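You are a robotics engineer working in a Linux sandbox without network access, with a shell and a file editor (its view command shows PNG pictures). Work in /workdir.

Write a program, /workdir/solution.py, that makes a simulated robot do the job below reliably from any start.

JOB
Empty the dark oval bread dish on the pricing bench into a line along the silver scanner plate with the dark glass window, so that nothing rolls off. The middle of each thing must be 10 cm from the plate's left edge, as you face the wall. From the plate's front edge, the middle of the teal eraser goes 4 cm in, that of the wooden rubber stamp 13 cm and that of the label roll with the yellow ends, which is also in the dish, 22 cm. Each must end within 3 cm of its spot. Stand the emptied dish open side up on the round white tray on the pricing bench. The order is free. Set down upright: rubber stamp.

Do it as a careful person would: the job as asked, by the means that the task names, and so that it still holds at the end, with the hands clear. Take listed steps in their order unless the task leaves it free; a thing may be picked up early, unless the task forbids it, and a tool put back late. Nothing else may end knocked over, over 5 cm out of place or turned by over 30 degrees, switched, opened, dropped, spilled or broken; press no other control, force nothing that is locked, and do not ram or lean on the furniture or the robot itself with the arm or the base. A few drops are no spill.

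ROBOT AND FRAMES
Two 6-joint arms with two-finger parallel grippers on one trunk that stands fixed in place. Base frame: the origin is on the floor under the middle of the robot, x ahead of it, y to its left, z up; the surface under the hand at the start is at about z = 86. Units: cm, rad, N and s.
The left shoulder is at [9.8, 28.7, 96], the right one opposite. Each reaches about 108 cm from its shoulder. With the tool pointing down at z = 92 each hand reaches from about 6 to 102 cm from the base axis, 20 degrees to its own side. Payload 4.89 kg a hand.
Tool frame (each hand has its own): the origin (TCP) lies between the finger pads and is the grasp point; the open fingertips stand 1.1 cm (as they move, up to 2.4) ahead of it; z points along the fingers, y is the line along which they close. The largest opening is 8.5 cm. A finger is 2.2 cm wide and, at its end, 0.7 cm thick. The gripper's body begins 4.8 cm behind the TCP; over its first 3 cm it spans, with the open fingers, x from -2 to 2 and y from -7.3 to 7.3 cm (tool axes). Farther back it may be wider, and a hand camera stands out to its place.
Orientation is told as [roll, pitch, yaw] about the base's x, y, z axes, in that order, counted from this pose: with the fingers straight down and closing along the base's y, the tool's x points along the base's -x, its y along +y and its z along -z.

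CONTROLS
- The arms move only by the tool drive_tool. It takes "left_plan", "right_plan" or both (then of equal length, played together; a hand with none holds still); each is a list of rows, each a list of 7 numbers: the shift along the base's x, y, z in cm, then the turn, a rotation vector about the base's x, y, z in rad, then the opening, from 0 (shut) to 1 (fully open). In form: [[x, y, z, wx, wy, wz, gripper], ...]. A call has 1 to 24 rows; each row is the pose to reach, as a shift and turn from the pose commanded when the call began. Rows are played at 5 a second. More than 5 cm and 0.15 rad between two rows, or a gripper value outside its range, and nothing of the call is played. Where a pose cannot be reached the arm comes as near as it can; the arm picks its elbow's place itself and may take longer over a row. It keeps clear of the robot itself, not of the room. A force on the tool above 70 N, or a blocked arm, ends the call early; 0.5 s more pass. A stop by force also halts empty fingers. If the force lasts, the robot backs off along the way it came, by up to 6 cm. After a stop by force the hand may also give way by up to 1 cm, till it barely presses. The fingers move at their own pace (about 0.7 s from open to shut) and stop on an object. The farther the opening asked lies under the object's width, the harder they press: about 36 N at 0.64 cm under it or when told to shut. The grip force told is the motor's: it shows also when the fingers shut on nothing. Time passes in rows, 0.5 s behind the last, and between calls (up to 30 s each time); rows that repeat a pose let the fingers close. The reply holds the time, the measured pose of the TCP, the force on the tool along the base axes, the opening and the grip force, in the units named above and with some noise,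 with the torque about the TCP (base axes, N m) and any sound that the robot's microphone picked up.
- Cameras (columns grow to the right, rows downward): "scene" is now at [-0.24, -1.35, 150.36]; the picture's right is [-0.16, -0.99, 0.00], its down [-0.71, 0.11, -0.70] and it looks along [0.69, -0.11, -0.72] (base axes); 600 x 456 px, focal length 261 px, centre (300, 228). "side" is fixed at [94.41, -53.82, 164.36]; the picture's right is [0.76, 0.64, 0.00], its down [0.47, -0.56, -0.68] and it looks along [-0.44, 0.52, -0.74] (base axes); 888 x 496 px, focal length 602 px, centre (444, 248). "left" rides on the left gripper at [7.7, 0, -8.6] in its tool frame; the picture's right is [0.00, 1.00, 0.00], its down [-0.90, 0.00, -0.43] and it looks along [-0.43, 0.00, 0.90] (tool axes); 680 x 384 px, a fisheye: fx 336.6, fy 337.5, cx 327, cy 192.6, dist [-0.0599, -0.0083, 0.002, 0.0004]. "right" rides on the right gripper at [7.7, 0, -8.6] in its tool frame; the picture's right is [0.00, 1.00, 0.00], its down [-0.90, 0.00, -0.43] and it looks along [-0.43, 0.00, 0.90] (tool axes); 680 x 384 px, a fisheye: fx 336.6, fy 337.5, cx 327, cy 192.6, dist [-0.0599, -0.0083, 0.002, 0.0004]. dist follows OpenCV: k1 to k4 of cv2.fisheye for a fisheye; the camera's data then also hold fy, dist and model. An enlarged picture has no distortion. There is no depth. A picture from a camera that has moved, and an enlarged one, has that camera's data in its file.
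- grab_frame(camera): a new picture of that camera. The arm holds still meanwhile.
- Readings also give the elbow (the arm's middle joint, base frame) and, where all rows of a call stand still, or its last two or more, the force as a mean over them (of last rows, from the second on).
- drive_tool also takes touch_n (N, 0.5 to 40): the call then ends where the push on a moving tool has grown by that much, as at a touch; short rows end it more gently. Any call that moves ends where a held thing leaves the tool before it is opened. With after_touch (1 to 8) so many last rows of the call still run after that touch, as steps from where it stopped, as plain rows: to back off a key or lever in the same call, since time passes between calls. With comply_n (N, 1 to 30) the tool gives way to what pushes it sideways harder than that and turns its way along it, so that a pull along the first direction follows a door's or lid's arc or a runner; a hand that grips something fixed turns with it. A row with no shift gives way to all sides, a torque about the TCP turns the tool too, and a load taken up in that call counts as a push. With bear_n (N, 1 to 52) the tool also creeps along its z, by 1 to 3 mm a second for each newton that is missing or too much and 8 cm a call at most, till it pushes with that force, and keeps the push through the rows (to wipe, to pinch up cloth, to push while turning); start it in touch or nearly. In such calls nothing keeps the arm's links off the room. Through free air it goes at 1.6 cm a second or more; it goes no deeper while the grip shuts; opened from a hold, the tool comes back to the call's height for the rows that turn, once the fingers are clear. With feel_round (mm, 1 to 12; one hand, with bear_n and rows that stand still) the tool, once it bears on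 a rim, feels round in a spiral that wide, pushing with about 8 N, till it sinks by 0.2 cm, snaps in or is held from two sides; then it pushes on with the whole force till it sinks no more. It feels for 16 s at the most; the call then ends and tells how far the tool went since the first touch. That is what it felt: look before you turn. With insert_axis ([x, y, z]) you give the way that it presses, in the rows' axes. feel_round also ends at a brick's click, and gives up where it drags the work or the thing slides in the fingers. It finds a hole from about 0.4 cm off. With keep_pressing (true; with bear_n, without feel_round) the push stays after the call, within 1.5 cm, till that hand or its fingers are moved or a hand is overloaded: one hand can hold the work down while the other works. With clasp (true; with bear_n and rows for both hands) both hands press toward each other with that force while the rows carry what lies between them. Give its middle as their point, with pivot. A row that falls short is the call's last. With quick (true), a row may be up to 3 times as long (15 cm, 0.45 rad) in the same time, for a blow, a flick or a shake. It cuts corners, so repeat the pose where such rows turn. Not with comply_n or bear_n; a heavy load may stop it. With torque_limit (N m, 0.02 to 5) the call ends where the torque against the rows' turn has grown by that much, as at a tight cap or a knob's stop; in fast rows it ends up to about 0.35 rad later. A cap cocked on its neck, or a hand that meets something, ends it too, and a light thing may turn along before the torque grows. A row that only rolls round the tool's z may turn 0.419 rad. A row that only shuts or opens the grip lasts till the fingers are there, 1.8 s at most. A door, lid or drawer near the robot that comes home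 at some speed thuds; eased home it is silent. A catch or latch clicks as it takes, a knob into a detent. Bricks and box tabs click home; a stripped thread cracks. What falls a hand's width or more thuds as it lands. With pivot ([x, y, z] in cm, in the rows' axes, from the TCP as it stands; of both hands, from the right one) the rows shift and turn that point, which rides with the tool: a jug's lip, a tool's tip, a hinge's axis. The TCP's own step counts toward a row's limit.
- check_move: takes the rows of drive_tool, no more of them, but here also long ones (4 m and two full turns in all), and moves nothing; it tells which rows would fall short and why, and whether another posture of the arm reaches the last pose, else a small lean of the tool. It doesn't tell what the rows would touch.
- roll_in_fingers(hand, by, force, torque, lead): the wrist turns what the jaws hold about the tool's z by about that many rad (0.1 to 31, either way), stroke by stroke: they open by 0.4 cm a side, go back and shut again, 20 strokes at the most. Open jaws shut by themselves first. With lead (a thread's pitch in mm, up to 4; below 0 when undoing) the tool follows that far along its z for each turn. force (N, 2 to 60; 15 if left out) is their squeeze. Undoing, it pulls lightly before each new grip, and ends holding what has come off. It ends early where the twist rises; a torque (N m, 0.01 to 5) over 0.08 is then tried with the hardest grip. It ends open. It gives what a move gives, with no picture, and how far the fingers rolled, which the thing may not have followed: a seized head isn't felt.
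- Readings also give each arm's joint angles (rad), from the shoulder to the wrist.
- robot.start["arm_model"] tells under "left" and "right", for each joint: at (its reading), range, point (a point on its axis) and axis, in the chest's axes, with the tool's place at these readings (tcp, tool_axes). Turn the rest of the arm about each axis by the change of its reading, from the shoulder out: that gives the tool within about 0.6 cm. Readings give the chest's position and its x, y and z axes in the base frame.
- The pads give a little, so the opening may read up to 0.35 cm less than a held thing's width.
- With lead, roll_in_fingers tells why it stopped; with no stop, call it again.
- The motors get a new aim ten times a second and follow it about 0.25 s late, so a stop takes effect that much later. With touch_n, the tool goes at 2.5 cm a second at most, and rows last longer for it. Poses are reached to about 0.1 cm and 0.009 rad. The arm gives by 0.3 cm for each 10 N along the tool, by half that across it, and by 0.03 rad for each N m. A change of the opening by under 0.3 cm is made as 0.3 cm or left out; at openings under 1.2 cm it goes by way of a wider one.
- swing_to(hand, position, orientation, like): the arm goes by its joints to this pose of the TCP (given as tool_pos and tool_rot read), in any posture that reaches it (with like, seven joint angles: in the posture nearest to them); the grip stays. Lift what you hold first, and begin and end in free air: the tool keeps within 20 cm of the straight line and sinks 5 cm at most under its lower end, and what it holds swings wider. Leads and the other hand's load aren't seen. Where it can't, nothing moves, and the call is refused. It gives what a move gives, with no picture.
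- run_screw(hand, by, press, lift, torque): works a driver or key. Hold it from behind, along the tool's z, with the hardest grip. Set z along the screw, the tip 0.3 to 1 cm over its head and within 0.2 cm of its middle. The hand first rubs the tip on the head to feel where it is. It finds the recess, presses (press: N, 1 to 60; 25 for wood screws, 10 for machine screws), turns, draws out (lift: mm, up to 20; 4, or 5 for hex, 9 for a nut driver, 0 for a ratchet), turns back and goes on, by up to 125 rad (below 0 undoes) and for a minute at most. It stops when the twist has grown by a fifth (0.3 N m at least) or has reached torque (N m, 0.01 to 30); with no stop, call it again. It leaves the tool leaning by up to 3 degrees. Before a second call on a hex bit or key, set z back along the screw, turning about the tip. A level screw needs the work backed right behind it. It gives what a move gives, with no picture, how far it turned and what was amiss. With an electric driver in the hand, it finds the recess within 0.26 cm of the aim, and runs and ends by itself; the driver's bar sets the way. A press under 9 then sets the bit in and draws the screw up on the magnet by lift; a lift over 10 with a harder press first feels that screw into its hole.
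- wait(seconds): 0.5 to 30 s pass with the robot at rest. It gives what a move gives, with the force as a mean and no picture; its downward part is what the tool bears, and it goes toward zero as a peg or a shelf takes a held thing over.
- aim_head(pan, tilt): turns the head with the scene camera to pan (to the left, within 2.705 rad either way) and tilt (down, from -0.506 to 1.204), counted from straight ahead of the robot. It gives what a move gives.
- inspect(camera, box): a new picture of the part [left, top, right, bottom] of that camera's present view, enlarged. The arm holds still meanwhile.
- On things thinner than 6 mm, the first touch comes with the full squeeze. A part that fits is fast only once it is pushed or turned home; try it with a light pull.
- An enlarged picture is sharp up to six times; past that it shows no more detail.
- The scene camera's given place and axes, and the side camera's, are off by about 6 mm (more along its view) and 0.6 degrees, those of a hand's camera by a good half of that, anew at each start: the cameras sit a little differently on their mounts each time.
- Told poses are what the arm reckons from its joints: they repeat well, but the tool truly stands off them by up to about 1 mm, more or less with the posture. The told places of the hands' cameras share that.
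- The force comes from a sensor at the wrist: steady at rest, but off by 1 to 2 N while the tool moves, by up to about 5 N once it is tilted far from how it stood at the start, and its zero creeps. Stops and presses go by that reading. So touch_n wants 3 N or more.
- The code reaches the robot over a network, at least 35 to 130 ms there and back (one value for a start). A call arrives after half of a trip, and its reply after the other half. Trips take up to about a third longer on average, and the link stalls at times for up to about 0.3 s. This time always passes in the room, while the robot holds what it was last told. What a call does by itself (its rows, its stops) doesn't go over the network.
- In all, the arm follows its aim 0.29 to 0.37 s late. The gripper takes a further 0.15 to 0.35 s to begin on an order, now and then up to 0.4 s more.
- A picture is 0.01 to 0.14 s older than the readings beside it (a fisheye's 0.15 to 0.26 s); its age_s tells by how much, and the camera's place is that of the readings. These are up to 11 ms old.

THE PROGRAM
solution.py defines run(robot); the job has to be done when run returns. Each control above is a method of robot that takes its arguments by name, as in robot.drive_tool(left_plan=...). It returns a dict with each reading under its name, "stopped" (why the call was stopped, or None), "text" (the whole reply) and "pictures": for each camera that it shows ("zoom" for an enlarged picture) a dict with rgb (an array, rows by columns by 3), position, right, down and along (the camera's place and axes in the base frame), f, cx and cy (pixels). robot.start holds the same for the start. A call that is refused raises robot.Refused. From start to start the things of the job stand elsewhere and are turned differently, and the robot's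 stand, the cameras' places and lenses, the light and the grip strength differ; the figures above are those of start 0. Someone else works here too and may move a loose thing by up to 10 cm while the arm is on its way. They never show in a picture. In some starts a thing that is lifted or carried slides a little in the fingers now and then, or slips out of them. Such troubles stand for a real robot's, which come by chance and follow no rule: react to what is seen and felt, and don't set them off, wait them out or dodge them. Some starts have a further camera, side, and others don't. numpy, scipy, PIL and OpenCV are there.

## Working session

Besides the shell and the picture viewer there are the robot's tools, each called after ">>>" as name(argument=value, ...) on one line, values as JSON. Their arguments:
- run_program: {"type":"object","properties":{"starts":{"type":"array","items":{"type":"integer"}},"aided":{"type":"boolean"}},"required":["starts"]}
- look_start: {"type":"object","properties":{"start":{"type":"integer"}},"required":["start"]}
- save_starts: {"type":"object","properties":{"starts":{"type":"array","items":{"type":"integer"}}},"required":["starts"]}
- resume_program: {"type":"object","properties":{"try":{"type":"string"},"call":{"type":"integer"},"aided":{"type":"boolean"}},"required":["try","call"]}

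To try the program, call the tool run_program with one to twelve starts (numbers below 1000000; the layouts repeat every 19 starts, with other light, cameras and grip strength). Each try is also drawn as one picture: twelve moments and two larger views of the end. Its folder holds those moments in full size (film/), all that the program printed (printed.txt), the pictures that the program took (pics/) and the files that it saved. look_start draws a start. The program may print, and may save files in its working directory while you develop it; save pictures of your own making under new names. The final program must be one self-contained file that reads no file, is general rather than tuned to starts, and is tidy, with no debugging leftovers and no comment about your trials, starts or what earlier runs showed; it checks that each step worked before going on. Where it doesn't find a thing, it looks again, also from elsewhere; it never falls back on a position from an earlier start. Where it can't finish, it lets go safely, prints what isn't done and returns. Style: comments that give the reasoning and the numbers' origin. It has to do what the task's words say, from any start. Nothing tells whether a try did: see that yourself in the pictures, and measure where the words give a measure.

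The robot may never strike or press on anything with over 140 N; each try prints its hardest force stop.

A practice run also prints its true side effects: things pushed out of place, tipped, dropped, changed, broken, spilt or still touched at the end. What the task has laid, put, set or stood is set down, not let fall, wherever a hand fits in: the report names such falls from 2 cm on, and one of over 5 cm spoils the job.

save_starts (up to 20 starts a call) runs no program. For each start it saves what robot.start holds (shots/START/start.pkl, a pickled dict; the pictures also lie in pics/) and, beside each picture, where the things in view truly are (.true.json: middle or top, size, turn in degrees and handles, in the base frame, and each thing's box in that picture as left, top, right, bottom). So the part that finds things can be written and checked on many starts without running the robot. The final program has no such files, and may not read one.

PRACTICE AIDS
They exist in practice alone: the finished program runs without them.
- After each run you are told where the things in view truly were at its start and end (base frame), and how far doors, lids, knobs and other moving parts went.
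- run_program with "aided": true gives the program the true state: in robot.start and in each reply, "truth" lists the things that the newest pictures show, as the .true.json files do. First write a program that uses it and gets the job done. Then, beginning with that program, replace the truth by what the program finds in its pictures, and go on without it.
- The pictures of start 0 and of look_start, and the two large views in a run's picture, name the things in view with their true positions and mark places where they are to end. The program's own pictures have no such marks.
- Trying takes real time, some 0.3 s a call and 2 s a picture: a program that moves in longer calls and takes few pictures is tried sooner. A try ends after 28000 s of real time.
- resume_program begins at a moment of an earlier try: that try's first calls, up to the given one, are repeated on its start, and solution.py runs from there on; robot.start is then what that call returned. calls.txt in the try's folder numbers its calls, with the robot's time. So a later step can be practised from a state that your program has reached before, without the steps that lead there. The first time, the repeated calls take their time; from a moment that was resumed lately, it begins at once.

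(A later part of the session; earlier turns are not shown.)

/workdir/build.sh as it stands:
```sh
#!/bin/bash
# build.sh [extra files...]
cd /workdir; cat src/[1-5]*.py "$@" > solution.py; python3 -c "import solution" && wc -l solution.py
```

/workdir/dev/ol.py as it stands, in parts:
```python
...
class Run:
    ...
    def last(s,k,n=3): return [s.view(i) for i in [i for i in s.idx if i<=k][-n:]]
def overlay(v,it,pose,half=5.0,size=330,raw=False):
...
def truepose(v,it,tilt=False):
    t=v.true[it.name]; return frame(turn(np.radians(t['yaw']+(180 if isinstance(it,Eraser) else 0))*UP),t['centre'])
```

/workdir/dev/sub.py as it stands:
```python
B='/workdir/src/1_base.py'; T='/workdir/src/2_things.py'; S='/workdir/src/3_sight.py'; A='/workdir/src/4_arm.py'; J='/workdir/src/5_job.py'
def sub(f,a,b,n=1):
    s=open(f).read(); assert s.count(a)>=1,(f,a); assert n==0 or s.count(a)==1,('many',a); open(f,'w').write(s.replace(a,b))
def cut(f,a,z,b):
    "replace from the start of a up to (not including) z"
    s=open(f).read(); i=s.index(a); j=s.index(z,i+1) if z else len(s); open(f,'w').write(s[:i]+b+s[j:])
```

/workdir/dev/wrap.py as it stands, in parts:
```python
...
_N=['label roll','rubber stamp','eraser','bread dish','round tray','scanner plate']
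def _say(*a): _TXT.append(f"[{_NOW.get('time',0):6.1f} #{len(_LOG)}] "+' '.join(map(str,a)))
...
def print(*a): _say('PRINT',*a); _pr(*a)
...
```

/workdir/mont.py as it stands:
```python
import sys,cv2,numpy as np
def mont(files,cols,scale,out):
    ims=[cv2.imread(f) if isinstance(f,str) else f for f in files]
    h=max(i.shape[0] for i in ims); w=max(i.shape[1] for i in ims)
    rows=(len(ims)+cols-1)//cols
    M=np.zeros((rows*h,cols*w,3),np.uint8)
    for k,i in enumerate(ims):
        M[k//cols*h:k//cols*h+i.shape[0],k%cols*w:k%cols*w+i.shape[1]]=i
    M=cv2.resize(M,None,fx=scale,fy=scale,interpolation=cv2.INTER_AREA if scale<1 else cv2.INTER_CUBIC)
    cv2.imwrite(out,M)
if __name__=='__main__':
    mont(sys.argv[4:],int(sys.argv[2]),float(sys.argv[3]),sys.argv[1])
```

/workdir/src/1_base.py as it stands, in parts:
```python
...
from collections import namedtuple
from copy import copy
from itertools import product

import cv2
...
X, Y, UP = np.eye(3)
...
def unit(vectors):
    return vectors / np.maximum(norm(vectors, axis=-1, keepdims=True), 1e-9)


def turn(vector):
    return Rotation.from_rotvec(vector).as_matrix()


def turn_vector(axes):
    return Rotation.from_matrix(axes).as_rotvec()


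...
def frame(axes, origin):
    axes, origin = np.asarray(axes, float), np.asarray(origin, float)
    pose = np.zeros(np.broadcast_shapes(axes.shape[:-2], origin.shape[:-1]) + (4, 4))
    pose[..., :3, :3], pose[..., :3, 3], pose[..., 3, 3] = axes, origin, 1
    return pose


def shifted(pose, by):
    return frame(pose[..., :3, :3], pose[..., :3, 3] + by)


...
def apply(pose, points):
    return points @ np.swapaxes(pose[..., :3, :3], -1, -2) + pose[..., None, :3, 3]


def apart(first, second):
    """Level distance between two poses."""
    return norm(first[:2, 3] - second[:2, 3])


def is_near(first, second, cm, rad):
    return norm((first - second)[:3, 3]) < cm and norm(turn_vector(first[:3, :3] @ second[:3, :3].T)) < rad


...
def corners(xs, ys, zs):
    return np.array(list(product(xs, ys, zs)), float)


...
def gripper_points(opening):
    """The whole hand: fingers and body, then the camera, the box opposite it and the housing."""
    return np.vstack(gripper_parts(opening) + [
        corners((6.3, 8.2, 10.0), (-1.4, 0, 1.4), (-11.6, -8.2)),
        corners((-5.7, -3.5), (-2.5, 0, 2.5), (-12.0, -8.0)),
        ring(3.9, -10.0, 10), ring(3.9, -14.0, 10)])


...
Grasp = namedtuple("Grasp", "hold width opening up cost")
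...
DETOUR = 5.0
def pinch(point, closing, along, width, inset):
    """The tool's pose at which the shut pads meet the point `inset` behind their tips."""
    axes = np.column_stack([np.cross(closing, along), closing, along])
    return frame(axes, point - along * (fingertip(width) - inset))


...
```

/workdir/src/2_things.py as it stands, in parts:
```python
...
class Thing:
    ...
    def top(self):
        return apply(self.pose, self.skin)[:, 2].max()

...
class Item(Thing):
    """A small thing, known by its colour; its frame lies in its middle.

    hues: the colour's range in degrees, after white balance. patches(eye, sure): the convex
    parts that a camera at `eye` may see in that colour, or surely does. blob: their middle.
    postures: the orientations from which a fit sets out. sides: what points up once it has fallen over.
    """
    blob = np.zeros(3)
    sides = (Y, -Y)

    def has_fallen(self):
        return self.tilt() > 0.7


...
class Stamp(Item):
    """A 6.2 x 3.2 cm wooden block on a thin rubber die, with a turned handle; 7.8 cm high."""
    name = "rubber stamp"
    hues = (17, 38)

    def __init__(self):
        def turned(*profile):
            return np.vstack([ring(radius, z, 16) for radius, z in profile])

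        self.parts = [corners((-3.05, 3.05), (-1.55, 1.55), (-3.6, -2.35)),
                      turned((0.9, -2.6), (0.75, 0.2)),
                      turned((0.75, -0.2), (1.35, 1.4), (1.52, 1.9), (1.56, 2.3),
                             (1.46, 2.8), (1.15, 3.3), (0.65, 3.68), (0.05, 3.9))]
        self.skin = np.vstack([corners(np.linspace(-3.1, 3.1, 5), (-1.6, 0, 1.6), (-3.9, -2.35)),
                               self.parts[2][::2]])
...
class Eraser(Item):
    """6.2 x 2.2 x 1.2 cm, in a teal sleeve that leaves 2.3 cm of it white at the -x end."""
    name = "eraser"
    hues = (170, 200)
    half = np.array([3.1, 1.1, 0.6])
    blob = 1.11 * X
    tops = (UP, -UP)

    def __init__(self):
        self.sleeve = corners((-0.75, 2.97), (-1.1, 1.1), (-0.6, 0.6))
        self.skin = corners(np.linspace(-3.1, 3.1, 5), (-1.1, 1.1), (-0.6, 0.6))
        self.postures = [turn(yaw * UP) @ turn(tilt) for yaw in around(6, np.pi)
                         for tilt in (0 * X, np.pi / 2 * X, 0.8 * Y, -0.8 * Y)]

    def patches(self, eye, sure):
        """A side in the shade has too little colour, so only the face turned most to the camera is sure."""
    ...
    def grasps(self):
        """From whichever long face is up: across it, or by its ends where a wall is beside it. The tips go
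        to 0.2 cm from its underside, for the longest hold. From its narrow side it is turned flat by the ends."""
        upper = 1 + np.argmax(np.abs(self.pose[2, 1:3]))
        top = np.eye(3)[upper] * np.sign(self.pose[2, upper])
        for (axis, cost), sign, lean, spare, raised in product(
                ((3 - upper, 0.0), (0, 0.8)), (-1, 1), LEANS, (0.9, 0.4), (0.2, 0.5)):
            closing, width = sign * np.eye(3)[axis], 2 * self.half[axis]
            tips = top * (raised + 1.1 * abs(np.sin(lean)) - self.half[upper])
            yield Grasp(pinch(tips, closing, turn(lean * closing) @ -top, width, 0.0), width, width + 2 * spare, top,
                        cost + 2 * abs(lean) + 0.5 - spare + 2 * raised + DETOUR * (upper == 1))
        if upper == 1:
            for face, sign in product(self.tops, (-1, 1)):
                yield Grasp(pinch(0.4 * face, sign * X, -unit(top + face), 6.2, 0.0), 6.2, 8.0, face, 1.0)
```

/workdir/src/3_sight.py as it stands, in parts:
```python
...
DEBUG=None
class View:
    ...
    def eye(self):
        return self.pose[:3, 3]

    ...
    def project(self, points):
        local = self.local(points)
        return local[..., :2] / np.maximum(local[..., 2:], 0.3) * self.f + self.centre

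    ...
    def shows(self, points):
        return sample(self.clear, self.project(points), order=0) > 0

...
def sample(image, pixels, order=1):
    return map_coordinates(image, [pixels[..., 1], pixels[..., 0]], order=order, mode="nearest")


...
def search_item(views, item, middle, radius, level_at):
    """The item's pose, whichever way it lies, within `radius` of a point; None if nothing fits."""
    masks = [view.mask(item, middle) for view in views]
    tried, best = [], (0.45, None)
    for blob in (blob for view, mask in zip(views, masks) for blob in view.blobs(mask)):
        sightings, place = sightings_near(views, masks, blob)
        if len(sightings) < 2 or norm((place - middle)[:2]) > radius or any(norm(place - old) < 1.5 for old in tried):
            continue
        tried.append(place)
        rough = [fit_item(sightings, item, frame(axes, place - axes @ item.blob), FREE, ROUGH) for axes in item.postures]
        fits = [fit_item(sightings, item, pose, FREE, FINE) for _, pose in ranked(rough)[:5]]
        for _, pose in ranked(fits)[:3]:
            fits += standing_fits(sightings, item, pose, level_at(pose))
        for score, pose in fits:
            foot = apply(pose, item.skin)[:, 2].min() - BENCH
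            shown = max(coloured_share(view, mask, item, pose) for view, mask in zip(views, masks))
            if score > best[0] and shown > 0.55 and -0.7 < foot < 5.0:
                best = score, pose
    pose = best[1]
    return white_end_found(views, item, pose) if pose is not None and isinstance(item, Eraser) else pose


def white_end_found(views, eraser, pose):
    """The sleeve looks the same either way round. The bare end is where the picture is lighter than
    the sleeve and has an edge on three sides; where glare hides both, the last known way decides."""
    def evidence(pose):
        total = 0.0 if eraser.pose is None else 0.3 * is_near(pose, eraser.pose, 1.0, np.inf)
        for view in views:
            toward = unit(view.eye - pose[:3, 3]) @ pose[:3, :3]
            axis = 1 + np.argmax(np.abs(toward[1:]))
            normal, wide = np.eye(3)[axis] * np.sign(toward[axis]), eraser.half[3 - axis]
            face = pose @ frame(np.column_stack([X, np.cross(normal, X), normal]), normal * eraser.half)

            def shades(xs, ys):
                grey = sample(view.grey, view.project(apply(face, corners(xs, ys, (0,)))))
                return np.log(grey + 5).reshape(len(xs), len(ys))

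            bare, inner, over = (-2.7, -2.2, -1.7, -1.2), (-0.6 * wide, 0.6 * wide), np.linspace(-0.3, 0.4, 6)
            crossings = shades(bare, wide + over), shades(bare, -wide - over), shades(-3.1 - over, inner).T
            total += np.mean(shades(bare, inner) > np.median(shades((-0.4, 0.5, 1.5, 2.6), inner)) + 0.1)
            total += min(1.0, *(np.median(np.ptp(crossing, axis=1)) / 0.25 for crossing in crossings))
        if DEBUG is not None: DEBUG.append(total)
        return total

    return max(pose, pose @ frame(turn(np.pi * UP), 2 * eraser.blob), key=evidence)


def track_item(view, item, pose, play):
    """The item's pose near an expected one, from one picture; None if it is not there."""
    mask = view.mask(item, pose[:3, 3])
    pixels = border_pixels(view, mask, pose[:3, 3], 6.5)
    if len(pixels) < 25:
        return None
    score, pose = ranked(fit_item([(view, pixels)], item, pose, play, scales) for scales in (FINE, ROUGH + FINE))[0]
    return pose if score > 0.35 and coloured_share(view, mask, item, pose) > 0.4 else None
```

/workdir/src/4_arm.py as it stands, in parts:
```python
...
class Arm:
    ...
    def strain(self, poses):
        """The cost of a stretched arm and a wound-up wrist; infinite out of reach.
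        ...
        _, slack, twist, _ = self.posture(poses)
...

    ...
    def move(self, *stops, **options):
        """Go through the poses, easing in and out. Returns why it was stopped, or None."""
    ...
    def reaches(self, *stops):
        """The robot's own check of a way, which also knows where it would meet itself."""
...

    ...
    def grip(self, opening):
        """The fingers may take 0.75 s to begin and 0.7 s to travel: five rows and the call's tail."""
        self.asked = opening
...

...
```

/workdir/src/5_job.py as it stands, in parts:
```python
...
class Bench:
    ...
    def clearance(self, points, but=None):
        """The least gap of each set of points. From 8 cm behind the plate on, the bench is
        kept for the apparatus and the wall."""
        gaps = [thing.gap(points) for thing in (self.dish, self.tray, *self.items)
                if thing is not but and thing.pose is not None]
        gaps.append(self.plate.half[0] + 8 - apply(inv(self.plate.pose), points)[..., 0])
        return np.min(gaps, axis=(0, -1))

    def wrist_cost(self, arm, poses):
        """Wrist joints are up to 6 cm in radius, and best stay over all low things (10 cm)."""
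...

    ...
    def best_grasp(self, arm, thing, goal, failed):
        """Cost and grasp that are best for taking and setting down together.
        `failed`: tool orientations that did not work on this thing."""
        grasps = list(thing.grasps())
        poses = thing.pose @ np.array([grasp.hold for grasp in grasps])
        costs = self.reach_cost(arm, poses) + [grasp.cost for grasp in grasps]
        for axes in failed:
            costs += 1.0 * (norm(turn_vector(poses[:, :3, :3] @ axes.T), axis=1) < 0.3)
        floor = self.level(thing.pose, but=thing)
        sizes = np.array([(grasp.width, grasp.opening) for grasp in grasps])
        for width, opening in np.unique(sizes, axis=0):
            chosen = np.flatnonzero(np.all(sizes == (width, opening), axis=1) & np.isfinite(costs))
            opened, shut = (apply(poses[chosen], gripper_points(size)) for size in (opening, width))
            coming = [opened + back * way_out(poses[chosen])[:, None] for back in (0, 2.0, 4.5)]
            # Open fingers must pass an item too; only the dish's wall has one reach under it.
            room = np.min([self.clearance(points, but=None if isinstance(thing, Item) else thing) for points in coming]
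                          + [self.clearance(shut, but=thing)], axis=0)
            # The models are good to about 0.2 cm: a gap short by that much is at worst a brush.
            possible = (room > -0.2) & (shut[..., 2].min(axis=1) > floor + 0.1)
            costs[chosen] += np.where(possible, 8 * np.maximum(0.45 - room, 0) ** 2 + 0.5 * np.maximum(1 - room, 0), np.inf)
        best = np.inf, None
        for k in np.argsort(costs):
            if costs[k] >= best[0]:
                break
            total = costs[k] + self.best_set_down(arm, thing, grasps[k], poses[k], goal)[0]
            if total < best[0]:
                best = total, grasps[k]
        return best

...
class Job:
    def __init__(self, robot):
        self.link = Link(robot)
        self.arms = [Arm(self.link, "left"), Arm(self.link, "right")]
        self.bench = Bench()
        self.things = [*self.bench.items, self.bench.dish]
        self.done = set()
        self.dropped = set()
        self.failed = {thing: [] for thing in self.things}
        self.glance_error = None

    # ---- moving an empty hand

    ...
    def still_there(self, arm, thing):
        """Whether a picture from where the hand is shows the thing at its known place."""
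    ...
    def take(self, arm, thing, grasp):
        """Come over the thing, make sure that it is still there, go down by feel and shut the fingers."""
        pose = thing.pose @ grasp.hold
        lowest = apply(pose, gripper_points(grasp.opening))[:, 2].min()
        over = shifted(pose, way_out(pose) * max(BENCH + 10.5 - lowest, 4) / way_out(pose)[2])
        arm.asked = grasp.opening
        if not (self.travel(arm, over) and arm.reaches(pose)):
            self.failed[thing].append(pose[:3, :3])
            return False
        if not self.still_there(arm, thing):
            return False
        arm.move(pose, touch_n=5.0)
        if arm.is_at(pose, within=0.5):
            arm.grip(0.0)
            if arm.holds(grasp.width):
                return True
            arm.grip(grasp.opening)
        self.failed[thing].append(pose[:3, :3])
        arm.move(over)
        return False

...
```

View /workdir/runs/013_start5/film.png

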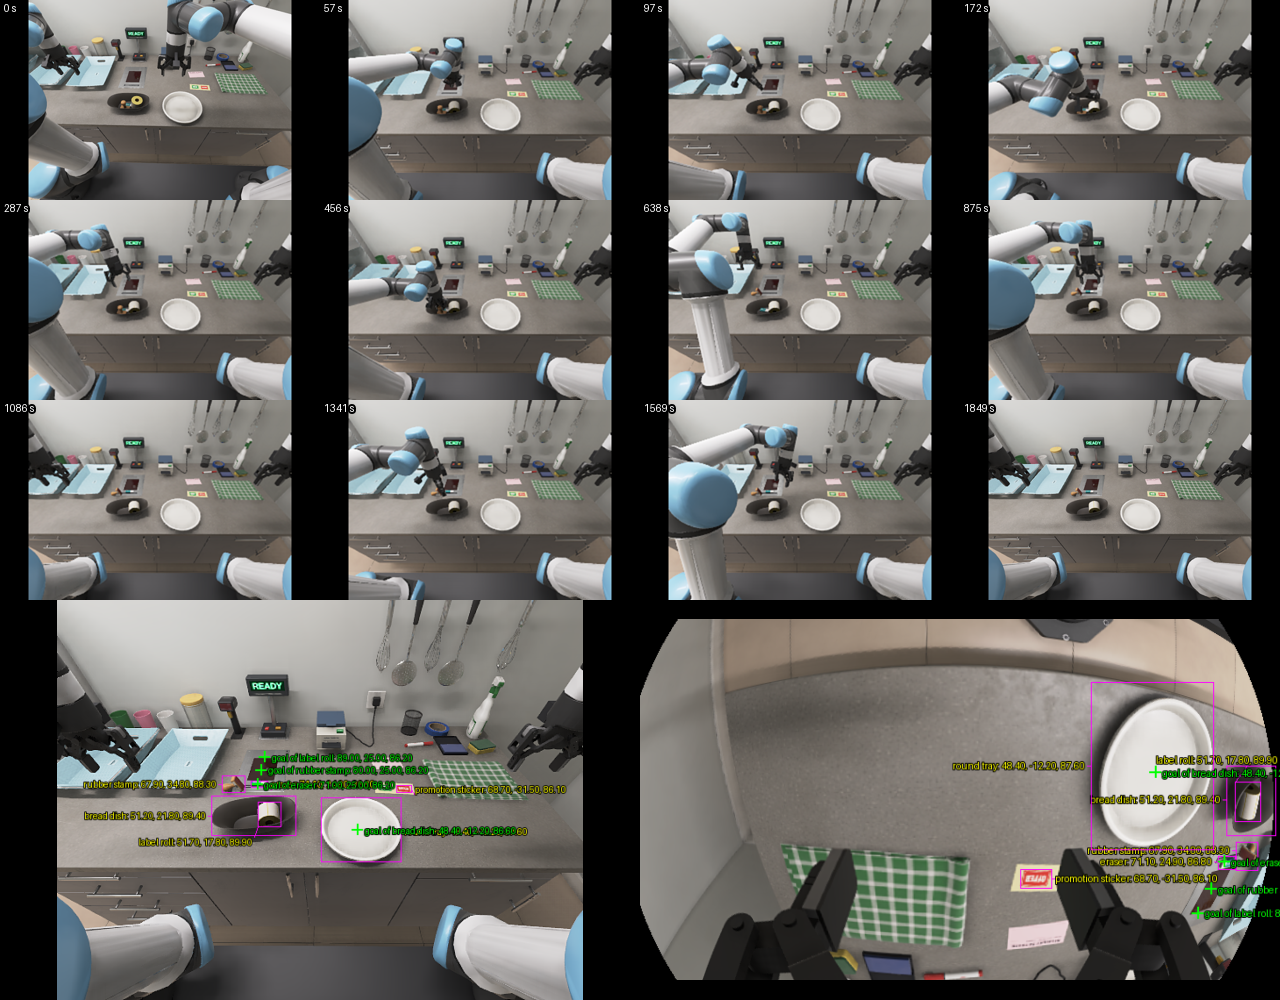

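```bash
cd /workdir && cat dev/ol.py; grep -E "eraser" runs/013_start7/log.txt | sed -n 8,30p | cut -c1-200; python3 - <<'E'
import json,glob
for s in (0,1,12):
  for f in glob.glob(f'shots/{s}/pics/*scene.true.json')+glob.glob(f'shots/{s}/pics/*left.true.json'):
    d=json.load(open(f))
    for t in (d if isinstance(d,list) else d['things']):
        if t['name'] in('woven tray','scanner plate'): print(s,t)
E
```

```text
# offline access to a dev run's views
import sys,pickle,time,glob,json,os; sys.path.insert(0,'/workdir')
exec(''.join(open(f).read() for f in sorted(glob.glob('/workdir/src/[1-5]*.py'))))
from mont import mont
np.set_printoptions(precision=2,suppress=True,linewidth=180)
yaw=lambda p:round(float(np.degrees(np.arctan2(p[1,0],p[0,0]))),1)
class Run:
    def __init__(s,n):
        a=str(n).split('_'); s.dir=glob.glob(f'/workdir/runs/{int(a[0]):03d}_start'+(a[1] if len(a)>1 else '*'))[0]; s.L=pickle.load(open(s.dir+'/log.pkl','rb'))
        s.idx=[i+1 for i,e in enumerate(s.L) if e['pic'] is not None]
        files=sorted(glob.glob(s.dir+'/pics/*_zoom.png')); assert len(files)==len(s.idx),(len(files),len(s.idx))
        s.file=dict(zip(s.idx,files))
    def view(s,k,mount=None,b=7):
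        e=s.L[k-1]; pic=dict(e['pic'],rgb=cv2.imread(s.file[k])[...,::-1]); h=e['args']['camera']; r=e['read']
        v=View(pic,e.get('mount',np.eye(4)) if mount is None else mount); v.rgb=pic['rgb']; v.true=e['true']; v.cam=h; v.e=e
        if h!='scene':
            v.tool=frame(Rotation.from_euler('xyz',r[h+'_tool_rot']).as_matrix()@FINGERS_DOWN,r[h+'_tool_pos'])
            v=v.without([apply(v.tool,p) for p in gripper_parts(r[h+'_grip_width'])],b)
        return v
    def last(s,k,n=3): return [s.view(i) for i in [i for i in s.idx if i<=k][-n:]]
def overlay(v,it,pose,half=5.0,size=330,raw=False):
    c=v.project(pose[:3,3]); r=half*v.pixels_per_cm(pose[:3,3]); z=size/(2*r)
    M=np.array([[z,0,(r-c[0])*z],[0,z,(r-c[1])*z]]); w=lambda a,f=cv2.INTER_CUBIC:cv2.warpAffine(a,M,(size,size),flags=f)
    im=w(v.rgb[...,::-1].copy()); im=np.clip(im*(1.4),0,255).astype(np.uint8)
    if raw: return im
    cl=w(v.clear,cv2.INTER_NEAREST); im[cl==0,0]=np.minimum(im[cl==0,0].astype(int)+50,255)
    cv2.drawContours(im,contours(w(v.mask(it,pose[:3,3]),cv2.INTER_NEAREST)),-1,(0,255,0),1)
    for p in patches_in_base(v,it,pose,False): cv2.polylines(im,[cv2.convexHull(np.rint(v.project(p)@M[:,:2].T+M[:,2]).astype(np.int32))],True,(255,0,255),1)
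    return im
def truepose(v,it,tilt=False):
    t=v.true[it.name]; return frame(turn(np.radians(t['yaw']+(180 if isinstance(it,Eraser) else 0))*UP),t['centre'])
[ 210.2 #113] best_grasp right eraser cost 1.79 own 1.20 open 8.0 rpy [ 0.   -0.2  -0.12] at [-0.    0.36  1.61] (0.1s)
[ 215.3 #116]   track eraser [54.91 12.12 87.  ] yaw 83 tilt 0 ERR [0.01 0.02 0.  ] (true yaw -97.0 tilt 0) shift [-0.03  0.02  0.  ]
[ 215.3 #116] still_there eraser True (0.1s)
[ 222.7 #118] take left eraser True w 6.2 gf 37.7 F [-0.4, 0.5, -0.6] rot [-0.005, -0.004, -0.119] (0.1s)
[ 224.8 #119]       TRUE eraser [54.9, 12.1, 87.0] -> [54.9, 12.1, 96.1] -97.0 0
[ 224.8 #120]   track eraser [54.89 12.1  96.22] yaw 83 tilt 0 ERR [-0.01  0.    0.12] (true yaw -97.0 tilt 0) shift [-0.   -0.01  0.04]
[ 224.8 #120] grasp_as_seen eraser same 1 [54.89 12.11 96.18] yaw 83 tilt 0 ERR [-0.01  0.01  0.08] (true yaw -97.0 tilt 0) w 6.2 rot [-0.005, -0.004, -0.119] (0.1s)
[ 227.5 #121]       TRUE eraser [54.9, 12.1, 96.1] -> [71.0, 13.9, 86.7] -139.0 177
[ 230.2 #122] PRINT injected drop eraser 4 10
[ 230.2 #122] PRINT The eraser slipped; looking for it.
         eraser [71.03 13.84 86.6 ] yaw 41 tilt 0 ERR [ 0.03 -0.06 -0.1 ] (true yaw -139.0 tilt 177) (1.6s)
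[ 242.3 #130] best_grasp left eraser cost 0.38 own 0.00 open 4.0 rpy [ 0.   -0.    0.72] at [-0.   -0.    2.02] (0.1s)
[ 242.3 #130] best_grasp right eraser cost 1.05 own 0.40 open 4.0 rpy [ 0.   -0.2   0.72] at [-0.48 -0.    2.19] (0.1s)
[ 246.2 #133]   track eraser [71.02 13.93 86.6 ] yaw 41 tilt 0 ERR [ 0.02  0.03 -0.1 ] (true yaw -139.0 tilt 177) shift [-0.01  0.09  0.  ]
[ 246.2 #133] still_there eraser True (0.1s)
[ 253.8 #135] take left eraser True w 2.2 gf 37.7 F [0.2, 0.4, -0.1] rot [0.002, -0.002, 0.719] (0.1s)
[ 255.6 #136]       TRUE eraser [71.1, 13.9, 86.7] -> [71.0, 13.9, 89.7] -139.0 177
[ 255.6 #137]   track eraser [71.08 13.91 89.68] yaw 41 tilt 4 ERR [ 0.08  0.01 -0.02] (true yaw -139.0 tilt 177) shift [0.1  0.08 0.09]
[ 255.6 #137] grasp_as_seen eraser same 1 [70.98 13.84 89.59] yaw 41 tilt 0 ERR [-0.02 -0.06 -0.11] (true yaw -139.0 tilt 177) w 2.2 rot [0.002, -0.002, 0.719] (0.1s)
[ 258.5 #138]       TRUE eraser [71.0, 13.9, 89.7] -> [76.2, 15.0, 89.9] -180.0 177
[ 258.5 #139]   track eraser [76.22 15.03 89.88] yaw 1 tilt 4 ERR [ 0.02  0.03 -0.02] (true yaw -180.0 tilt 177) shift [0.15 0.01 0.09]
[ 258.5 #139] grasp_as_seen eraser same 1 [76.07 15.02 89.79] yaw 0 tilt 0 ERR [-0.13  0.02 -0.11] (true yaw -180.0 tilt 177) w 2.2 rot [0.003, 0.002, 0.002] (0.1s)
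[ 260.9 #140]       TRUE eraser [76.2, 15.0, 89.9] -> [76.2, 15.0, 86.9] -180.0 177
0 {'name': 'scanner plate', 'top': [76.0, 20.0, 86.2], 'size': [20.0, 28.0], 'yaw': -90.0}
0 {'name': 'woven tray', 'centre': [78.0, 52.5, 89.1], 'size': [27.5, 40.7, 6.3], 'yaw': -88.0, 'tilt': 0, 'foot_top_z': [86.0, 92.3], 'box': [36, 167, 159, 255]}
0 {'name': 'scanner plate', 'top': [76.0, 20.0, 86.2], 'size': [20.0, 28.0], 'yaw': -90.0}
0 {'name': 'woven tray', 'centre': [78.0, 52.5, 89.1], 'size': [27.5, 40.7, 6.3], 'yaw': -88.0, 'tilt': 0, 'foot_top_z': [86.0, 92.3], 'box': [250, 55, 536, 368]}
1 {'name': 'scanner plate', 'top': [81.0, 15.0, 86.2], 'size': [20.0, 28.0], 'yaw': -90.0}
1 {'name': 'woven tray', 'centre': [83.0, 47.5, 89.1], 'size': [27.5, 40.7, 6.3], 'yaw': -87.0, 'tilt': 0, 'foot_top_z': [86.0, 92.3], 'box': [113, 141, 220, 210]}
1 {'name': 'scanner plate', 'top': [81.0, 15.0, 86.2], 'size': [20.0, 28.0], 'yaw': -90.0}
1 {'name': 'woven tray', 'centre': [83.0, 47.5, 89.1], 'size': [27.5, 40.7, 6.3], 'yaw': -87.0, 'tilt': 0, 'foot_top_z': [86.0, 92.3], 'box': [320, 225, 537, 409]}
12 {'name': 'scanner plate', 'top': [86.0, 20.0, 86.2], 'size': [20.0, 28.0], 'yaw': -90.0}
12 {'name': 'woven tray', 'centre': [88.0, 52.5, 89.1], 'size': [27.5, 40.7, 6.3], 'yaw': -87.0, 'tilt': 0, 'foot_top_z': [86.0, 92.3], 'box': [152, 117, 251, 178]}
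12 {'name': 'scanner plate', 'top': [86.0, 20.0, 86.2], 'size': [20.0, 28.0], 'yaw': -90.0}
12 {'name': 'woven tray', 'centre': [88.0, 52.5, 89.1], 'size': [27.5, 40.7, 6.3], 'yaw': -87.0, 'tilt': 0, 'foot_top_z': [86.0, 92.3], 'box': [253, 209, 470, 389]}
```

```bash
cd /workdir/dev && export OMP_NUM_THREADS=1 OPENBLAS_NUM_THREADS=1 && cat ../mont.py; cat > t6.py <<'E'
from ol import *
ims=[]; it=Eraser()
for n,k in (('13_7',112),('13_7',129),('13_7',147),('13_6',209),('13_8',203),('12_1',127),('12_2',129),('12_14',170)):
    R=Run(n)
    for v in R.last(k):
        if v.cam!='scene': ims.append(overlay(v,it,truepose(v,it),half=3.8,size=220,raw=True))
while len(ims)%6: ims.append(0*ims[0])
cv2.imwrite('/workdir/o_eraser.png',np.vstack([np.hstack(ims[i:i+6]) for i in range(0,len(ims),6)]))
E
python3 t6.py
```

```text
import sys,cv2,numpy as np
def mont(files,cols,scale,out):
    ims=[cv2.imread(f) if isinstance(f,str) else f for f in files]
    h=max(i.shape[0] for i in ims); w=max(i.shape[1] for i in ims)
    rows=(len(ims)+cols-1)//cols
    M=np.zeros((rows*h,cols*w,3),np.uint8)
    for k,i in enumerate(ims):
        M[k//cols*h:k//cols*h+i.shape[0],k%cols*w:k%cols*w+i.shape[1]]=i
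    M=cv2.resize(M,None,fx=scale,fy=scale,interpolation=cv2.INTER_AREA if scale<1 else cv2.INTER_CUBIC)
    cv2.imwrite(out,M)
if __name__=='__main__':
    mont(sys.argv[4:],int(sys.argv[2]),float(sys.argv[3]),sys.argv[1])
```

View /workdir/o_eraser.png

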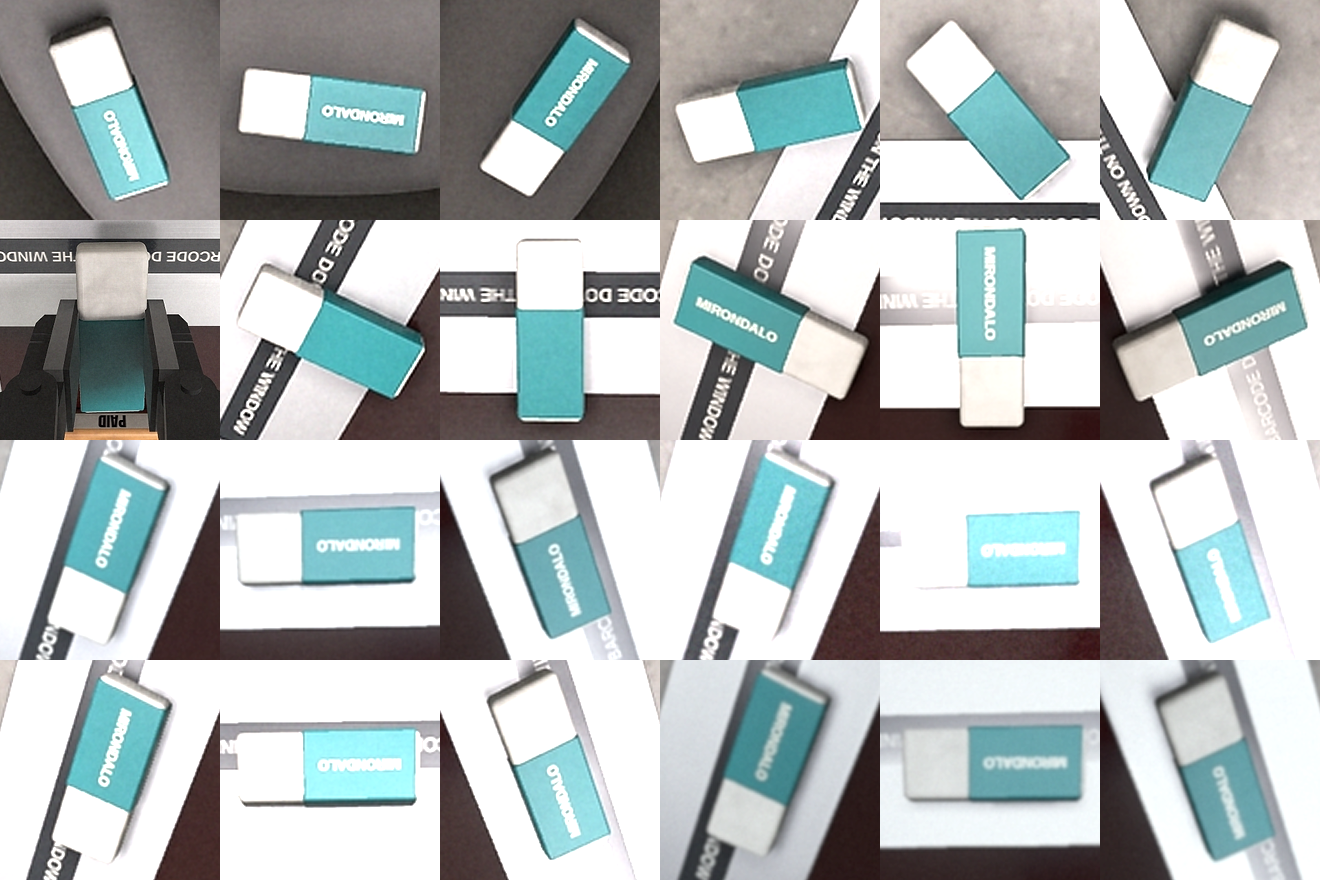

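```bash
cd /workdir/dev && export OMP_NUM_THREADS=1 OPENBLAS_NUM_THREADS=1 && cp -r ../src ../src_bak1 && python3 - <<'E'
from sub import *
# stamp's second way of lying
sub(T,'''    hues = (17, 38)
''','''    hues = (17, 38)
    # On an end of the block, it tips by 20 degrees more, till the knob is down.
    sides = (Y, -Y, turn(0.35 * Y) @ X, turn(-0.35 * Y) @ -X)
''')
sub(T,'''    blob = np.zeros(3)
    sides = (Y, -Y)
''','''    blob = np.zeros(3)
''')
# eraser faces
sub(T,'''in a teal sleeve that leaves 2.3 cm of it white at the -x end."""''','''in a teal sleeve with print on top, which leaves 2.3 cm white at the -x end."""''')
sub(T,'''    blob = 1.11 * X
    tops = (UP, -UP)
''','''    blob = 1.11 * X
    sides = (Y, -Y, -UP)
''')
sub(T,'''for the longest hold. From its narrow side it is turned flat by the ends."""''','''for the longest hold. Fallen, it is righted by its ends, a quarter turn at a time."""''')
cut(T,'''                        cost + 2 * abs(lean) + 0.5 - spare + 2 * raised''',None,'''                        cost + 2 * abs(lean) + 0.5 - spare + 2 * raised + DETOUR * (top[2] < 1))
        if top[2] < 1:
            for face, sign in product(self.tops if upper == 1 else (Y, -Y), (-1, 1)):
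                yield Grasp(pinch(0.4 * (top + face) * UP, sign * X, -unit(top + face), 6.2, 0.0), 6.2, 8.0, face, 1.0)
''')
sub(S,'return white_end_found(views, item, pose) if','return right_way_round(views, item, pose) if')
cut(S,'def white_end_found','def track_item','''def right_way_round(views, eraser, pose):
    """The sleeve has the same shape end for end and upside down, so the eraser's marks must tell.
    Where glare or shade hides them, the last known end decides, and the print is taken to be up."""
    def patch(image, view, face, xs, ys):
        return sample(image, view.project(apply(face, corners(xs, ys, (0,))))).reshape(len(xs), len(ys))

    def bare_end(pose):
        """It is lighter than the sleeve and has an edge on three sides."""
        total = 0.0 if eraser.pose is None else 0.3 * is_near(pose, eraser.pose, 1.0, np.inf)
        for view in views:
            toward = unit(view.eye - pose[:3, 3]) @ pose[:3, :3]
            axis = 1 + np.argmax(np.abs(toward[1:]))
            normal, wide = np.eye(3)[axis] * np.sign(toward[axis]), eraser.half[3 - axis]
            face = pose @ frame(np.column_stack([X, np.cross(normal, X), normal]), normal * eraser.half)
            shades = partial(patch, np.log(view.grey + 5), view, face)
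            bare, inner, over = (-2.7, -2.2, -1.7, -1.2), (-0.6 * wide, 0.6 * wide), np.linspace(-0.3, 0.4, 6)
            crossings = shades(bare, wide + over), shades(bare, -wide - over), shades(-3.1 - over, inner).T
            total += np.mean(shades(bare, inner) > np.median(shades((-0.4, 0.5, 1.5, 2.6), inner)) + 0.1)
            total += min(1.0, *(np.median(np.ptp(crossing, axis=1)) / 0.25 for crossing in crossings))
        return total

    def white_print(pose):
        """It takes a fifth or more of the saturation from the top's middle line; the underside is plain."""
        total = 0.3 * pose[2, 2]
        for view in views:
            facing = unit(view.eye - pose[:3, 3]) @ pose[:3, 2]
            face = shifted(pose, np.sign(facing) * eraser.half[2] * pose[:3, 2])
            left, middle, right = patch(view.hsv[..., 1], view, face, np.linspace(0, 2.2, 23), (-0.65, 0, 0.65)).T
            teal = np.minimum(left, right)
            if np.mean(teal > 0.23) > 0.5:
                total += facing * np.clip(np.mean(1 - middle[teal > 0.23] / teal[teal > 0.23]) / 0.07 - 1, -1, 2)
        if DEBUG is not None: DEBUG.append((total,pose[2,2]))
        return total

    pose = max(pose, pose @ frame(turn(np.pi * UP), 2 * eraser.blob), key=bare_end)
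    return max(pose, pose @ frame(turn(np.pi * X), 0 * X), key=white_print)


''')
sub(B,'from copy import copy\n','from copy import copy\nfrom functools import partial\n')
# keep-out
sub(J,'''        """The least gap of each set of points. From 8 cm behind the plate on, the bench is
        kept for the apparatus and the wall."""''','''        """The least gap of each set of points. The bench is free for only 8 cm behind and left of
        the plate: behind come apparatus and wall, and to the left stock trays up to 7 cm high."""''')
sub(J,'''        gaps.append(self.plate.half[0] + 8 - apply(inv(self.plate.pose), points)[..., 0])
''','''        to_back, to_left, under = np.moveaxis((*self.plate.half + 8, 7) - apply(inv(self.plate.pose), points), -1, 0)
        gaps += [to_back, np.maximum(to_left, -under)]
''')
sub(J,'''        for axes in failed:
            costs += 1.0 * (norm(turn_vector(poses[:, :3, :3] @ axes.T), axis=1) < 0.3)
''','''        # One failure may be chance, so it costs little; several are not.
        costs += sum(norm(turn_vector(poses[:, :3, :3] @ axes.T), axis=1) < 0.3 for axes in failed) ** 2
''')
sub(J,'''        if not self.still_there(arm, thing):
            return False
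''','''        # From here a fallen thing may show none of its colour. Found at the same place again, it is believed.
        if not (self.still_there(arm, thing) or apart(thing.pose, self.last_missed) < 0.4):
            self.last_missed = thing.pose
            return False
''')
sub(J,'''        self.glance_error = None

    # ---- moving''','''        self.last_missed = np.eye(4)
        self.glance_error = None

    # ---- moving''')
E
cat t3.py; cat > t7.py <<'E'
from ol import *
import ol,re
def one(n):
    R=Run(n); out=[]; txt=open(R.dir+'/log.txt').read(); it=Eraser()
    for m in re.finditer(r'#(\d+)\] look_for_items ((?:\n {9}.*)*)',txt):
        e=re.search(r'eraser \[(.*?)\] yaw (\S+) tilt (\d+).*tilt (\d+)',m[2])
        if not e: continue
        vs=[v for v in R.last(int(m[1])) if v.cam!='scene']
        ol.DEBUG=[]; c=np.array(vs[-1].true['eraser']['centre'])
        p=search_item(vs,it,c,17,lambda p:c[2]-(1.1 if 45<int(e[4])<135 else .6))
        out.append(f"{e[4]}:{max(ol.DEBUG)[0]:.1f}"+('' if abs(np.degrees(np.arccos(np.clip(p[2,2],-1,1)))-int(e[4]))<20 else '!WRONG') if p is not None else 'None')
    return n,' '.join(out)
if __name__=='__main__':
    from multiprocessing import Pool
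    ns=[f"{int(d.split('/')[-1][:3])}_{d.split('start')[1]}" for a in sys.argv[1:] for d in sorted(glob.glob(f'/workdir/runs/{int(a):03d}_*'))]
    with Pool(2) as P:
        for r in P.imap(one,ns): print(*r)
E
timeout 560 python3 t7.py 10 11 12 13 | cut -c1-200
```

```text
# re-run item search on all surveys of runs; print only the bad ones
import ol
from ol import *
def surveys(R):
    return [int(l.split('#')[1].split(']')[0]) for l in open(R.dir+'/log.txt') if '] look_for_items' in l]
def bench_of(v):
    b=Bench(); t=v.true; d=t['bread dish']
    b.dish.pose=frame(turn(np.radians(d['yaw'])*UP),np.array(d['centre'])-3.4*UP); b.plate.pose=frame(np.eye(3),np.array(t['scanner plate']['top'])-.2*UP); b.tray.pose=frame(np.eye(3),np.array(t['round tray']['centre'])-1.6*UP)
    return b
def one(n):
    R=Run(n); errs={}; out=[]; mg=[]
    for k in surveys(R):
        vs=R.last(k); mid=np.mean([v.on_level(v.centre,BENCH+3) for v in vs],0); b=bench_of(vs[-1])
        for v in vs: v.mark_rim(b.dish)
        for it in b.items:
            ol.DEBUG=[]
            t=vs[-1].true[it.name]; c=np.array(t['centre']); it.pose=p=search_item(vs,it,mid,17,b.level)
            if p is None:
                if norm((c-mid)[:2])<13: out.append(f"{n} #{k} {it.name} MISSED {norm((c-mid)[:2]):.1f}")
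                continue
            if ol.DEBUG: mg.append(abs(ol.DEBUG[0]-ol.DEBUG[1]))
            e=p[:3,3]-c; dt=min(np.degrees(it.tilt()),180-np.degrees(it.tilt()))-min(t['tilt'],180-t['tilt']); errs.setdefault(it.name,[]).append(norm(e))
            if norm(e)>.4 or abs(dt)>6: out.append(f"{n} #{k} {it.name} {e} {np.degrees(it.tilt()):.0f} {t['tilt']} off {norm((c-mid)[:2]):.1f}")
    return '\n'.join(out+[f"{n} median err {np.array([np.median(v) for v in errs.values()])} white margin {min(mg):.1f}"])
if __name__=='__main__':
    from multiprocessing import Pool
    names=[f"{int(d.split('/')[-1][:3])}_{d.split('start')[1]}" for n in sys.argv[1:] for d in sorted(glob.glob(f"/workdir/runs/{int(n.split('_')[0]):03d}_start"+(n.split('_')[1] if '_' in n else '*')))]
    with Pool(2) as P:
        for r in P.imap(one,names): print(r)
10_13 0:6.0 0:5.9 0:6.0 0:6.0 0:6.0
10_14 0:6.0 0:5.9 0:5.9 0:6.0 0:6.0
10_15 0:5.9 0:5.9 0:6.0 0:6.0 0:6.0
10_16 0:5.9 0:5.9 0:5.9 0:5.9 0:6.0
10_17 0:5.9 0:5.9 0:6.0 0:6.0 0:6.0
10_18 0:5.9 0:5.9 0:6.0 0:6.0 0:6.0
10_2 0:6.0 0:5.8 0:6.0 0:6.0 0:5.9
10_3 0:6.0 0:5.8 0:6.0 0:6.0 0:6.0
11_4 0:5.9 0:5.9 0:6.0 0:5.9 0:5.9 0:6.0 0:6.0 0:6.0
11_5 0:6.0 0:5.9 0:5.9 0:5.9 0:5.9 0:5.9 0:5.9 0:5.9 0:5.9 0:6.0 0:6.0 0:6.0 0:6.0 0:6.0 0:6.0 0:6.0 0:6.0 0:5.9 0:6.0 0:6.0 0:5.9 0:6.0 0:6.0 0:6.0 0:5.9 0:6.0 0:6.0 0:6.0 0:6.0 0:6.0 118:1.0 118:1.4
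11_6 0:6.0 0:4.3 0:5.8 0:5.9 0:5.9 0:6.0 0:5.9 0:6.0
11_7 0:6.0 0:5.8 0:6.0 90:0.0 90:0.0 90:0.0 90:1.1 90:1.0
11_8 0:6.0 0:5.8 0:6.0 8:6.0 0:6.0 0:6.0 0:5.8 0:6.0 0:5.8 0:6.0
12_0 0:6.0 0:5.8 0:6.0 0:6.0 0:5.9
12_1 0:6.0 0:5.9 0:6.0 0:6.0 0:6.0
12_12 0:6.0 0:5.9 0:6.0 0:5.9 0:6.0
12_14 0:6.0 0:5.9 0:5.9 0:5.9 0:6.0 0:6.0
12_2 0:6.0 0:5.8 0:6.0 0:6.0 0:5.9
12_4 0:5.9 0:5.9 0:5.9 0:5.9 0:6.0
13_5 0:6.0 0:5.9 0:5.8 0:3.8 0:3.1 0:5.8 None None None None None None None None None None None None None 0:0.6!WRONG 0:4.5 None None None None None None None None None None None None None None None N
13_6 0:5.9 0:5.9 0:6.0 0:5.9 0:6.0 3:5.9 0:5.9 0:6.0
13_7 0:6.0 0:5.8 0:6.0 0:5.8 0:6.0 177:2.6 180:2.5 180:2.6
13_8 0:6.0 0:5.9 0:5.8 0:5.9 0:6.0 0:6.0 0:6.0 0:6.0
```

```bash
cd /workdir/dev && export OMP_NUM_THREADS=1 OPENBLAS_NUM_THREADS=1 && python3 - <<'E'
from sub import *
sub(S,'''    Where glare or shade hides them, the last known end decides, and the print is taken to be up."""''','''    Where glare or shade hides them, the last known way decides."""
    last = frame(np.eye(3), 0 * X) if eraser.pose is None else eraser.pose
''')
sub(S,'''        total = 0.0 if eraser.pose is None else 0.3 * is_near(pose, eraser.pose, 1.0, np.inf)''','''        total = 0.3 * is_near(pose, last, 1.0, np.inf)''')
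sub(S,'''        total = 0.3 * pose[2, 2]
''','''        total = 0.3 * pose[:3, 2] @ last[:3, 2]
''')
sub(S,'''            if np.mean(teal > 0.23) > 0.5:''','''            if np.mean(teal > 0.23) > 0.5 and view.shows(apply(pose, eraser.sleeve)).all():''')
E
cat > tip.py <<'E'

# ---- test only: topple each item once from a low height, on the plate or in the dish
_rng=np.random.default_rng(int(_tm.time()*1000)%100000)
_TIP={n:1 for n in _N[:3]}
_P_DISH=0.25
_oc=Job.carry
def _carry(s,arm,thing,grasp):
    if _TIP.get(thing.name,0)<=0: return _oc(s,arm,thing,grasp)
    _TIP[thing.name]-=1; ind=thing.name!='label roll' and _rng.random()<_P_DISH
    if not ind: _oc(s,arm,thing,grasp)
    p=arm.pose@inv(grasp.hold)
    if ind: p[:2,3]=s.bench.dish.pose[:2,3]+(0,-3)
    for _ in range(400):
        a=_rng.uniform(0,6.28); ax=np.array([np.cos(a),np.sin(a),0])
        if thing.name=='eraser': ax=p[:3,0]*_rng.choice([-1,1])
        q=frame(turn(_rng.uniform(-1.5,1.5)*UP)@turn(ax*{'eraser':1.25,'label roll':1.0,'rubber stamp':.95}[thing.name])@p[:3,:3],p[:3,3])
        q[2,3]+=87.2-apply(q,thing.skin)[:,2].min(); t=q@grasp.hold
        for up in np.arange(0,5,.5):
            u=shifted(t,up*UP); pts=apply(u,gripper_points(8.5 if thing.name!='rubber stamp' else 5))
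            if pts[:,2].min()>87 and s.bench.clearance(pts,but=thing)>.8: break
        else: continue
        if np.isfinite(arm.strain(u)+arm.strain(shifted(u,9*UP))+s.bench.wrist_cost(arm,u)) and s.bench.wrist_cost(arm,u)<1 and arm.reaches(shifted(u,9*UP),u): break
    else: _say('PRINT no tip'); return _oc(s,arm,thing,grasp)
    arm.move(shifted(arm.pose,7*UP),shifted(u,9*UP)); arm.move(u); arm.grip(min(grasp.opening+.6,8.5)); arm.move(shifted(u,12*UP)); arm.grip(0.0)
    _say('PRINT injected topple',thing.name,ind); return False
Job.carry=_carry
E
cd .. && ./build.sh dev/wrap.py dev/tip.py
```

```text
1608 solution.py
```

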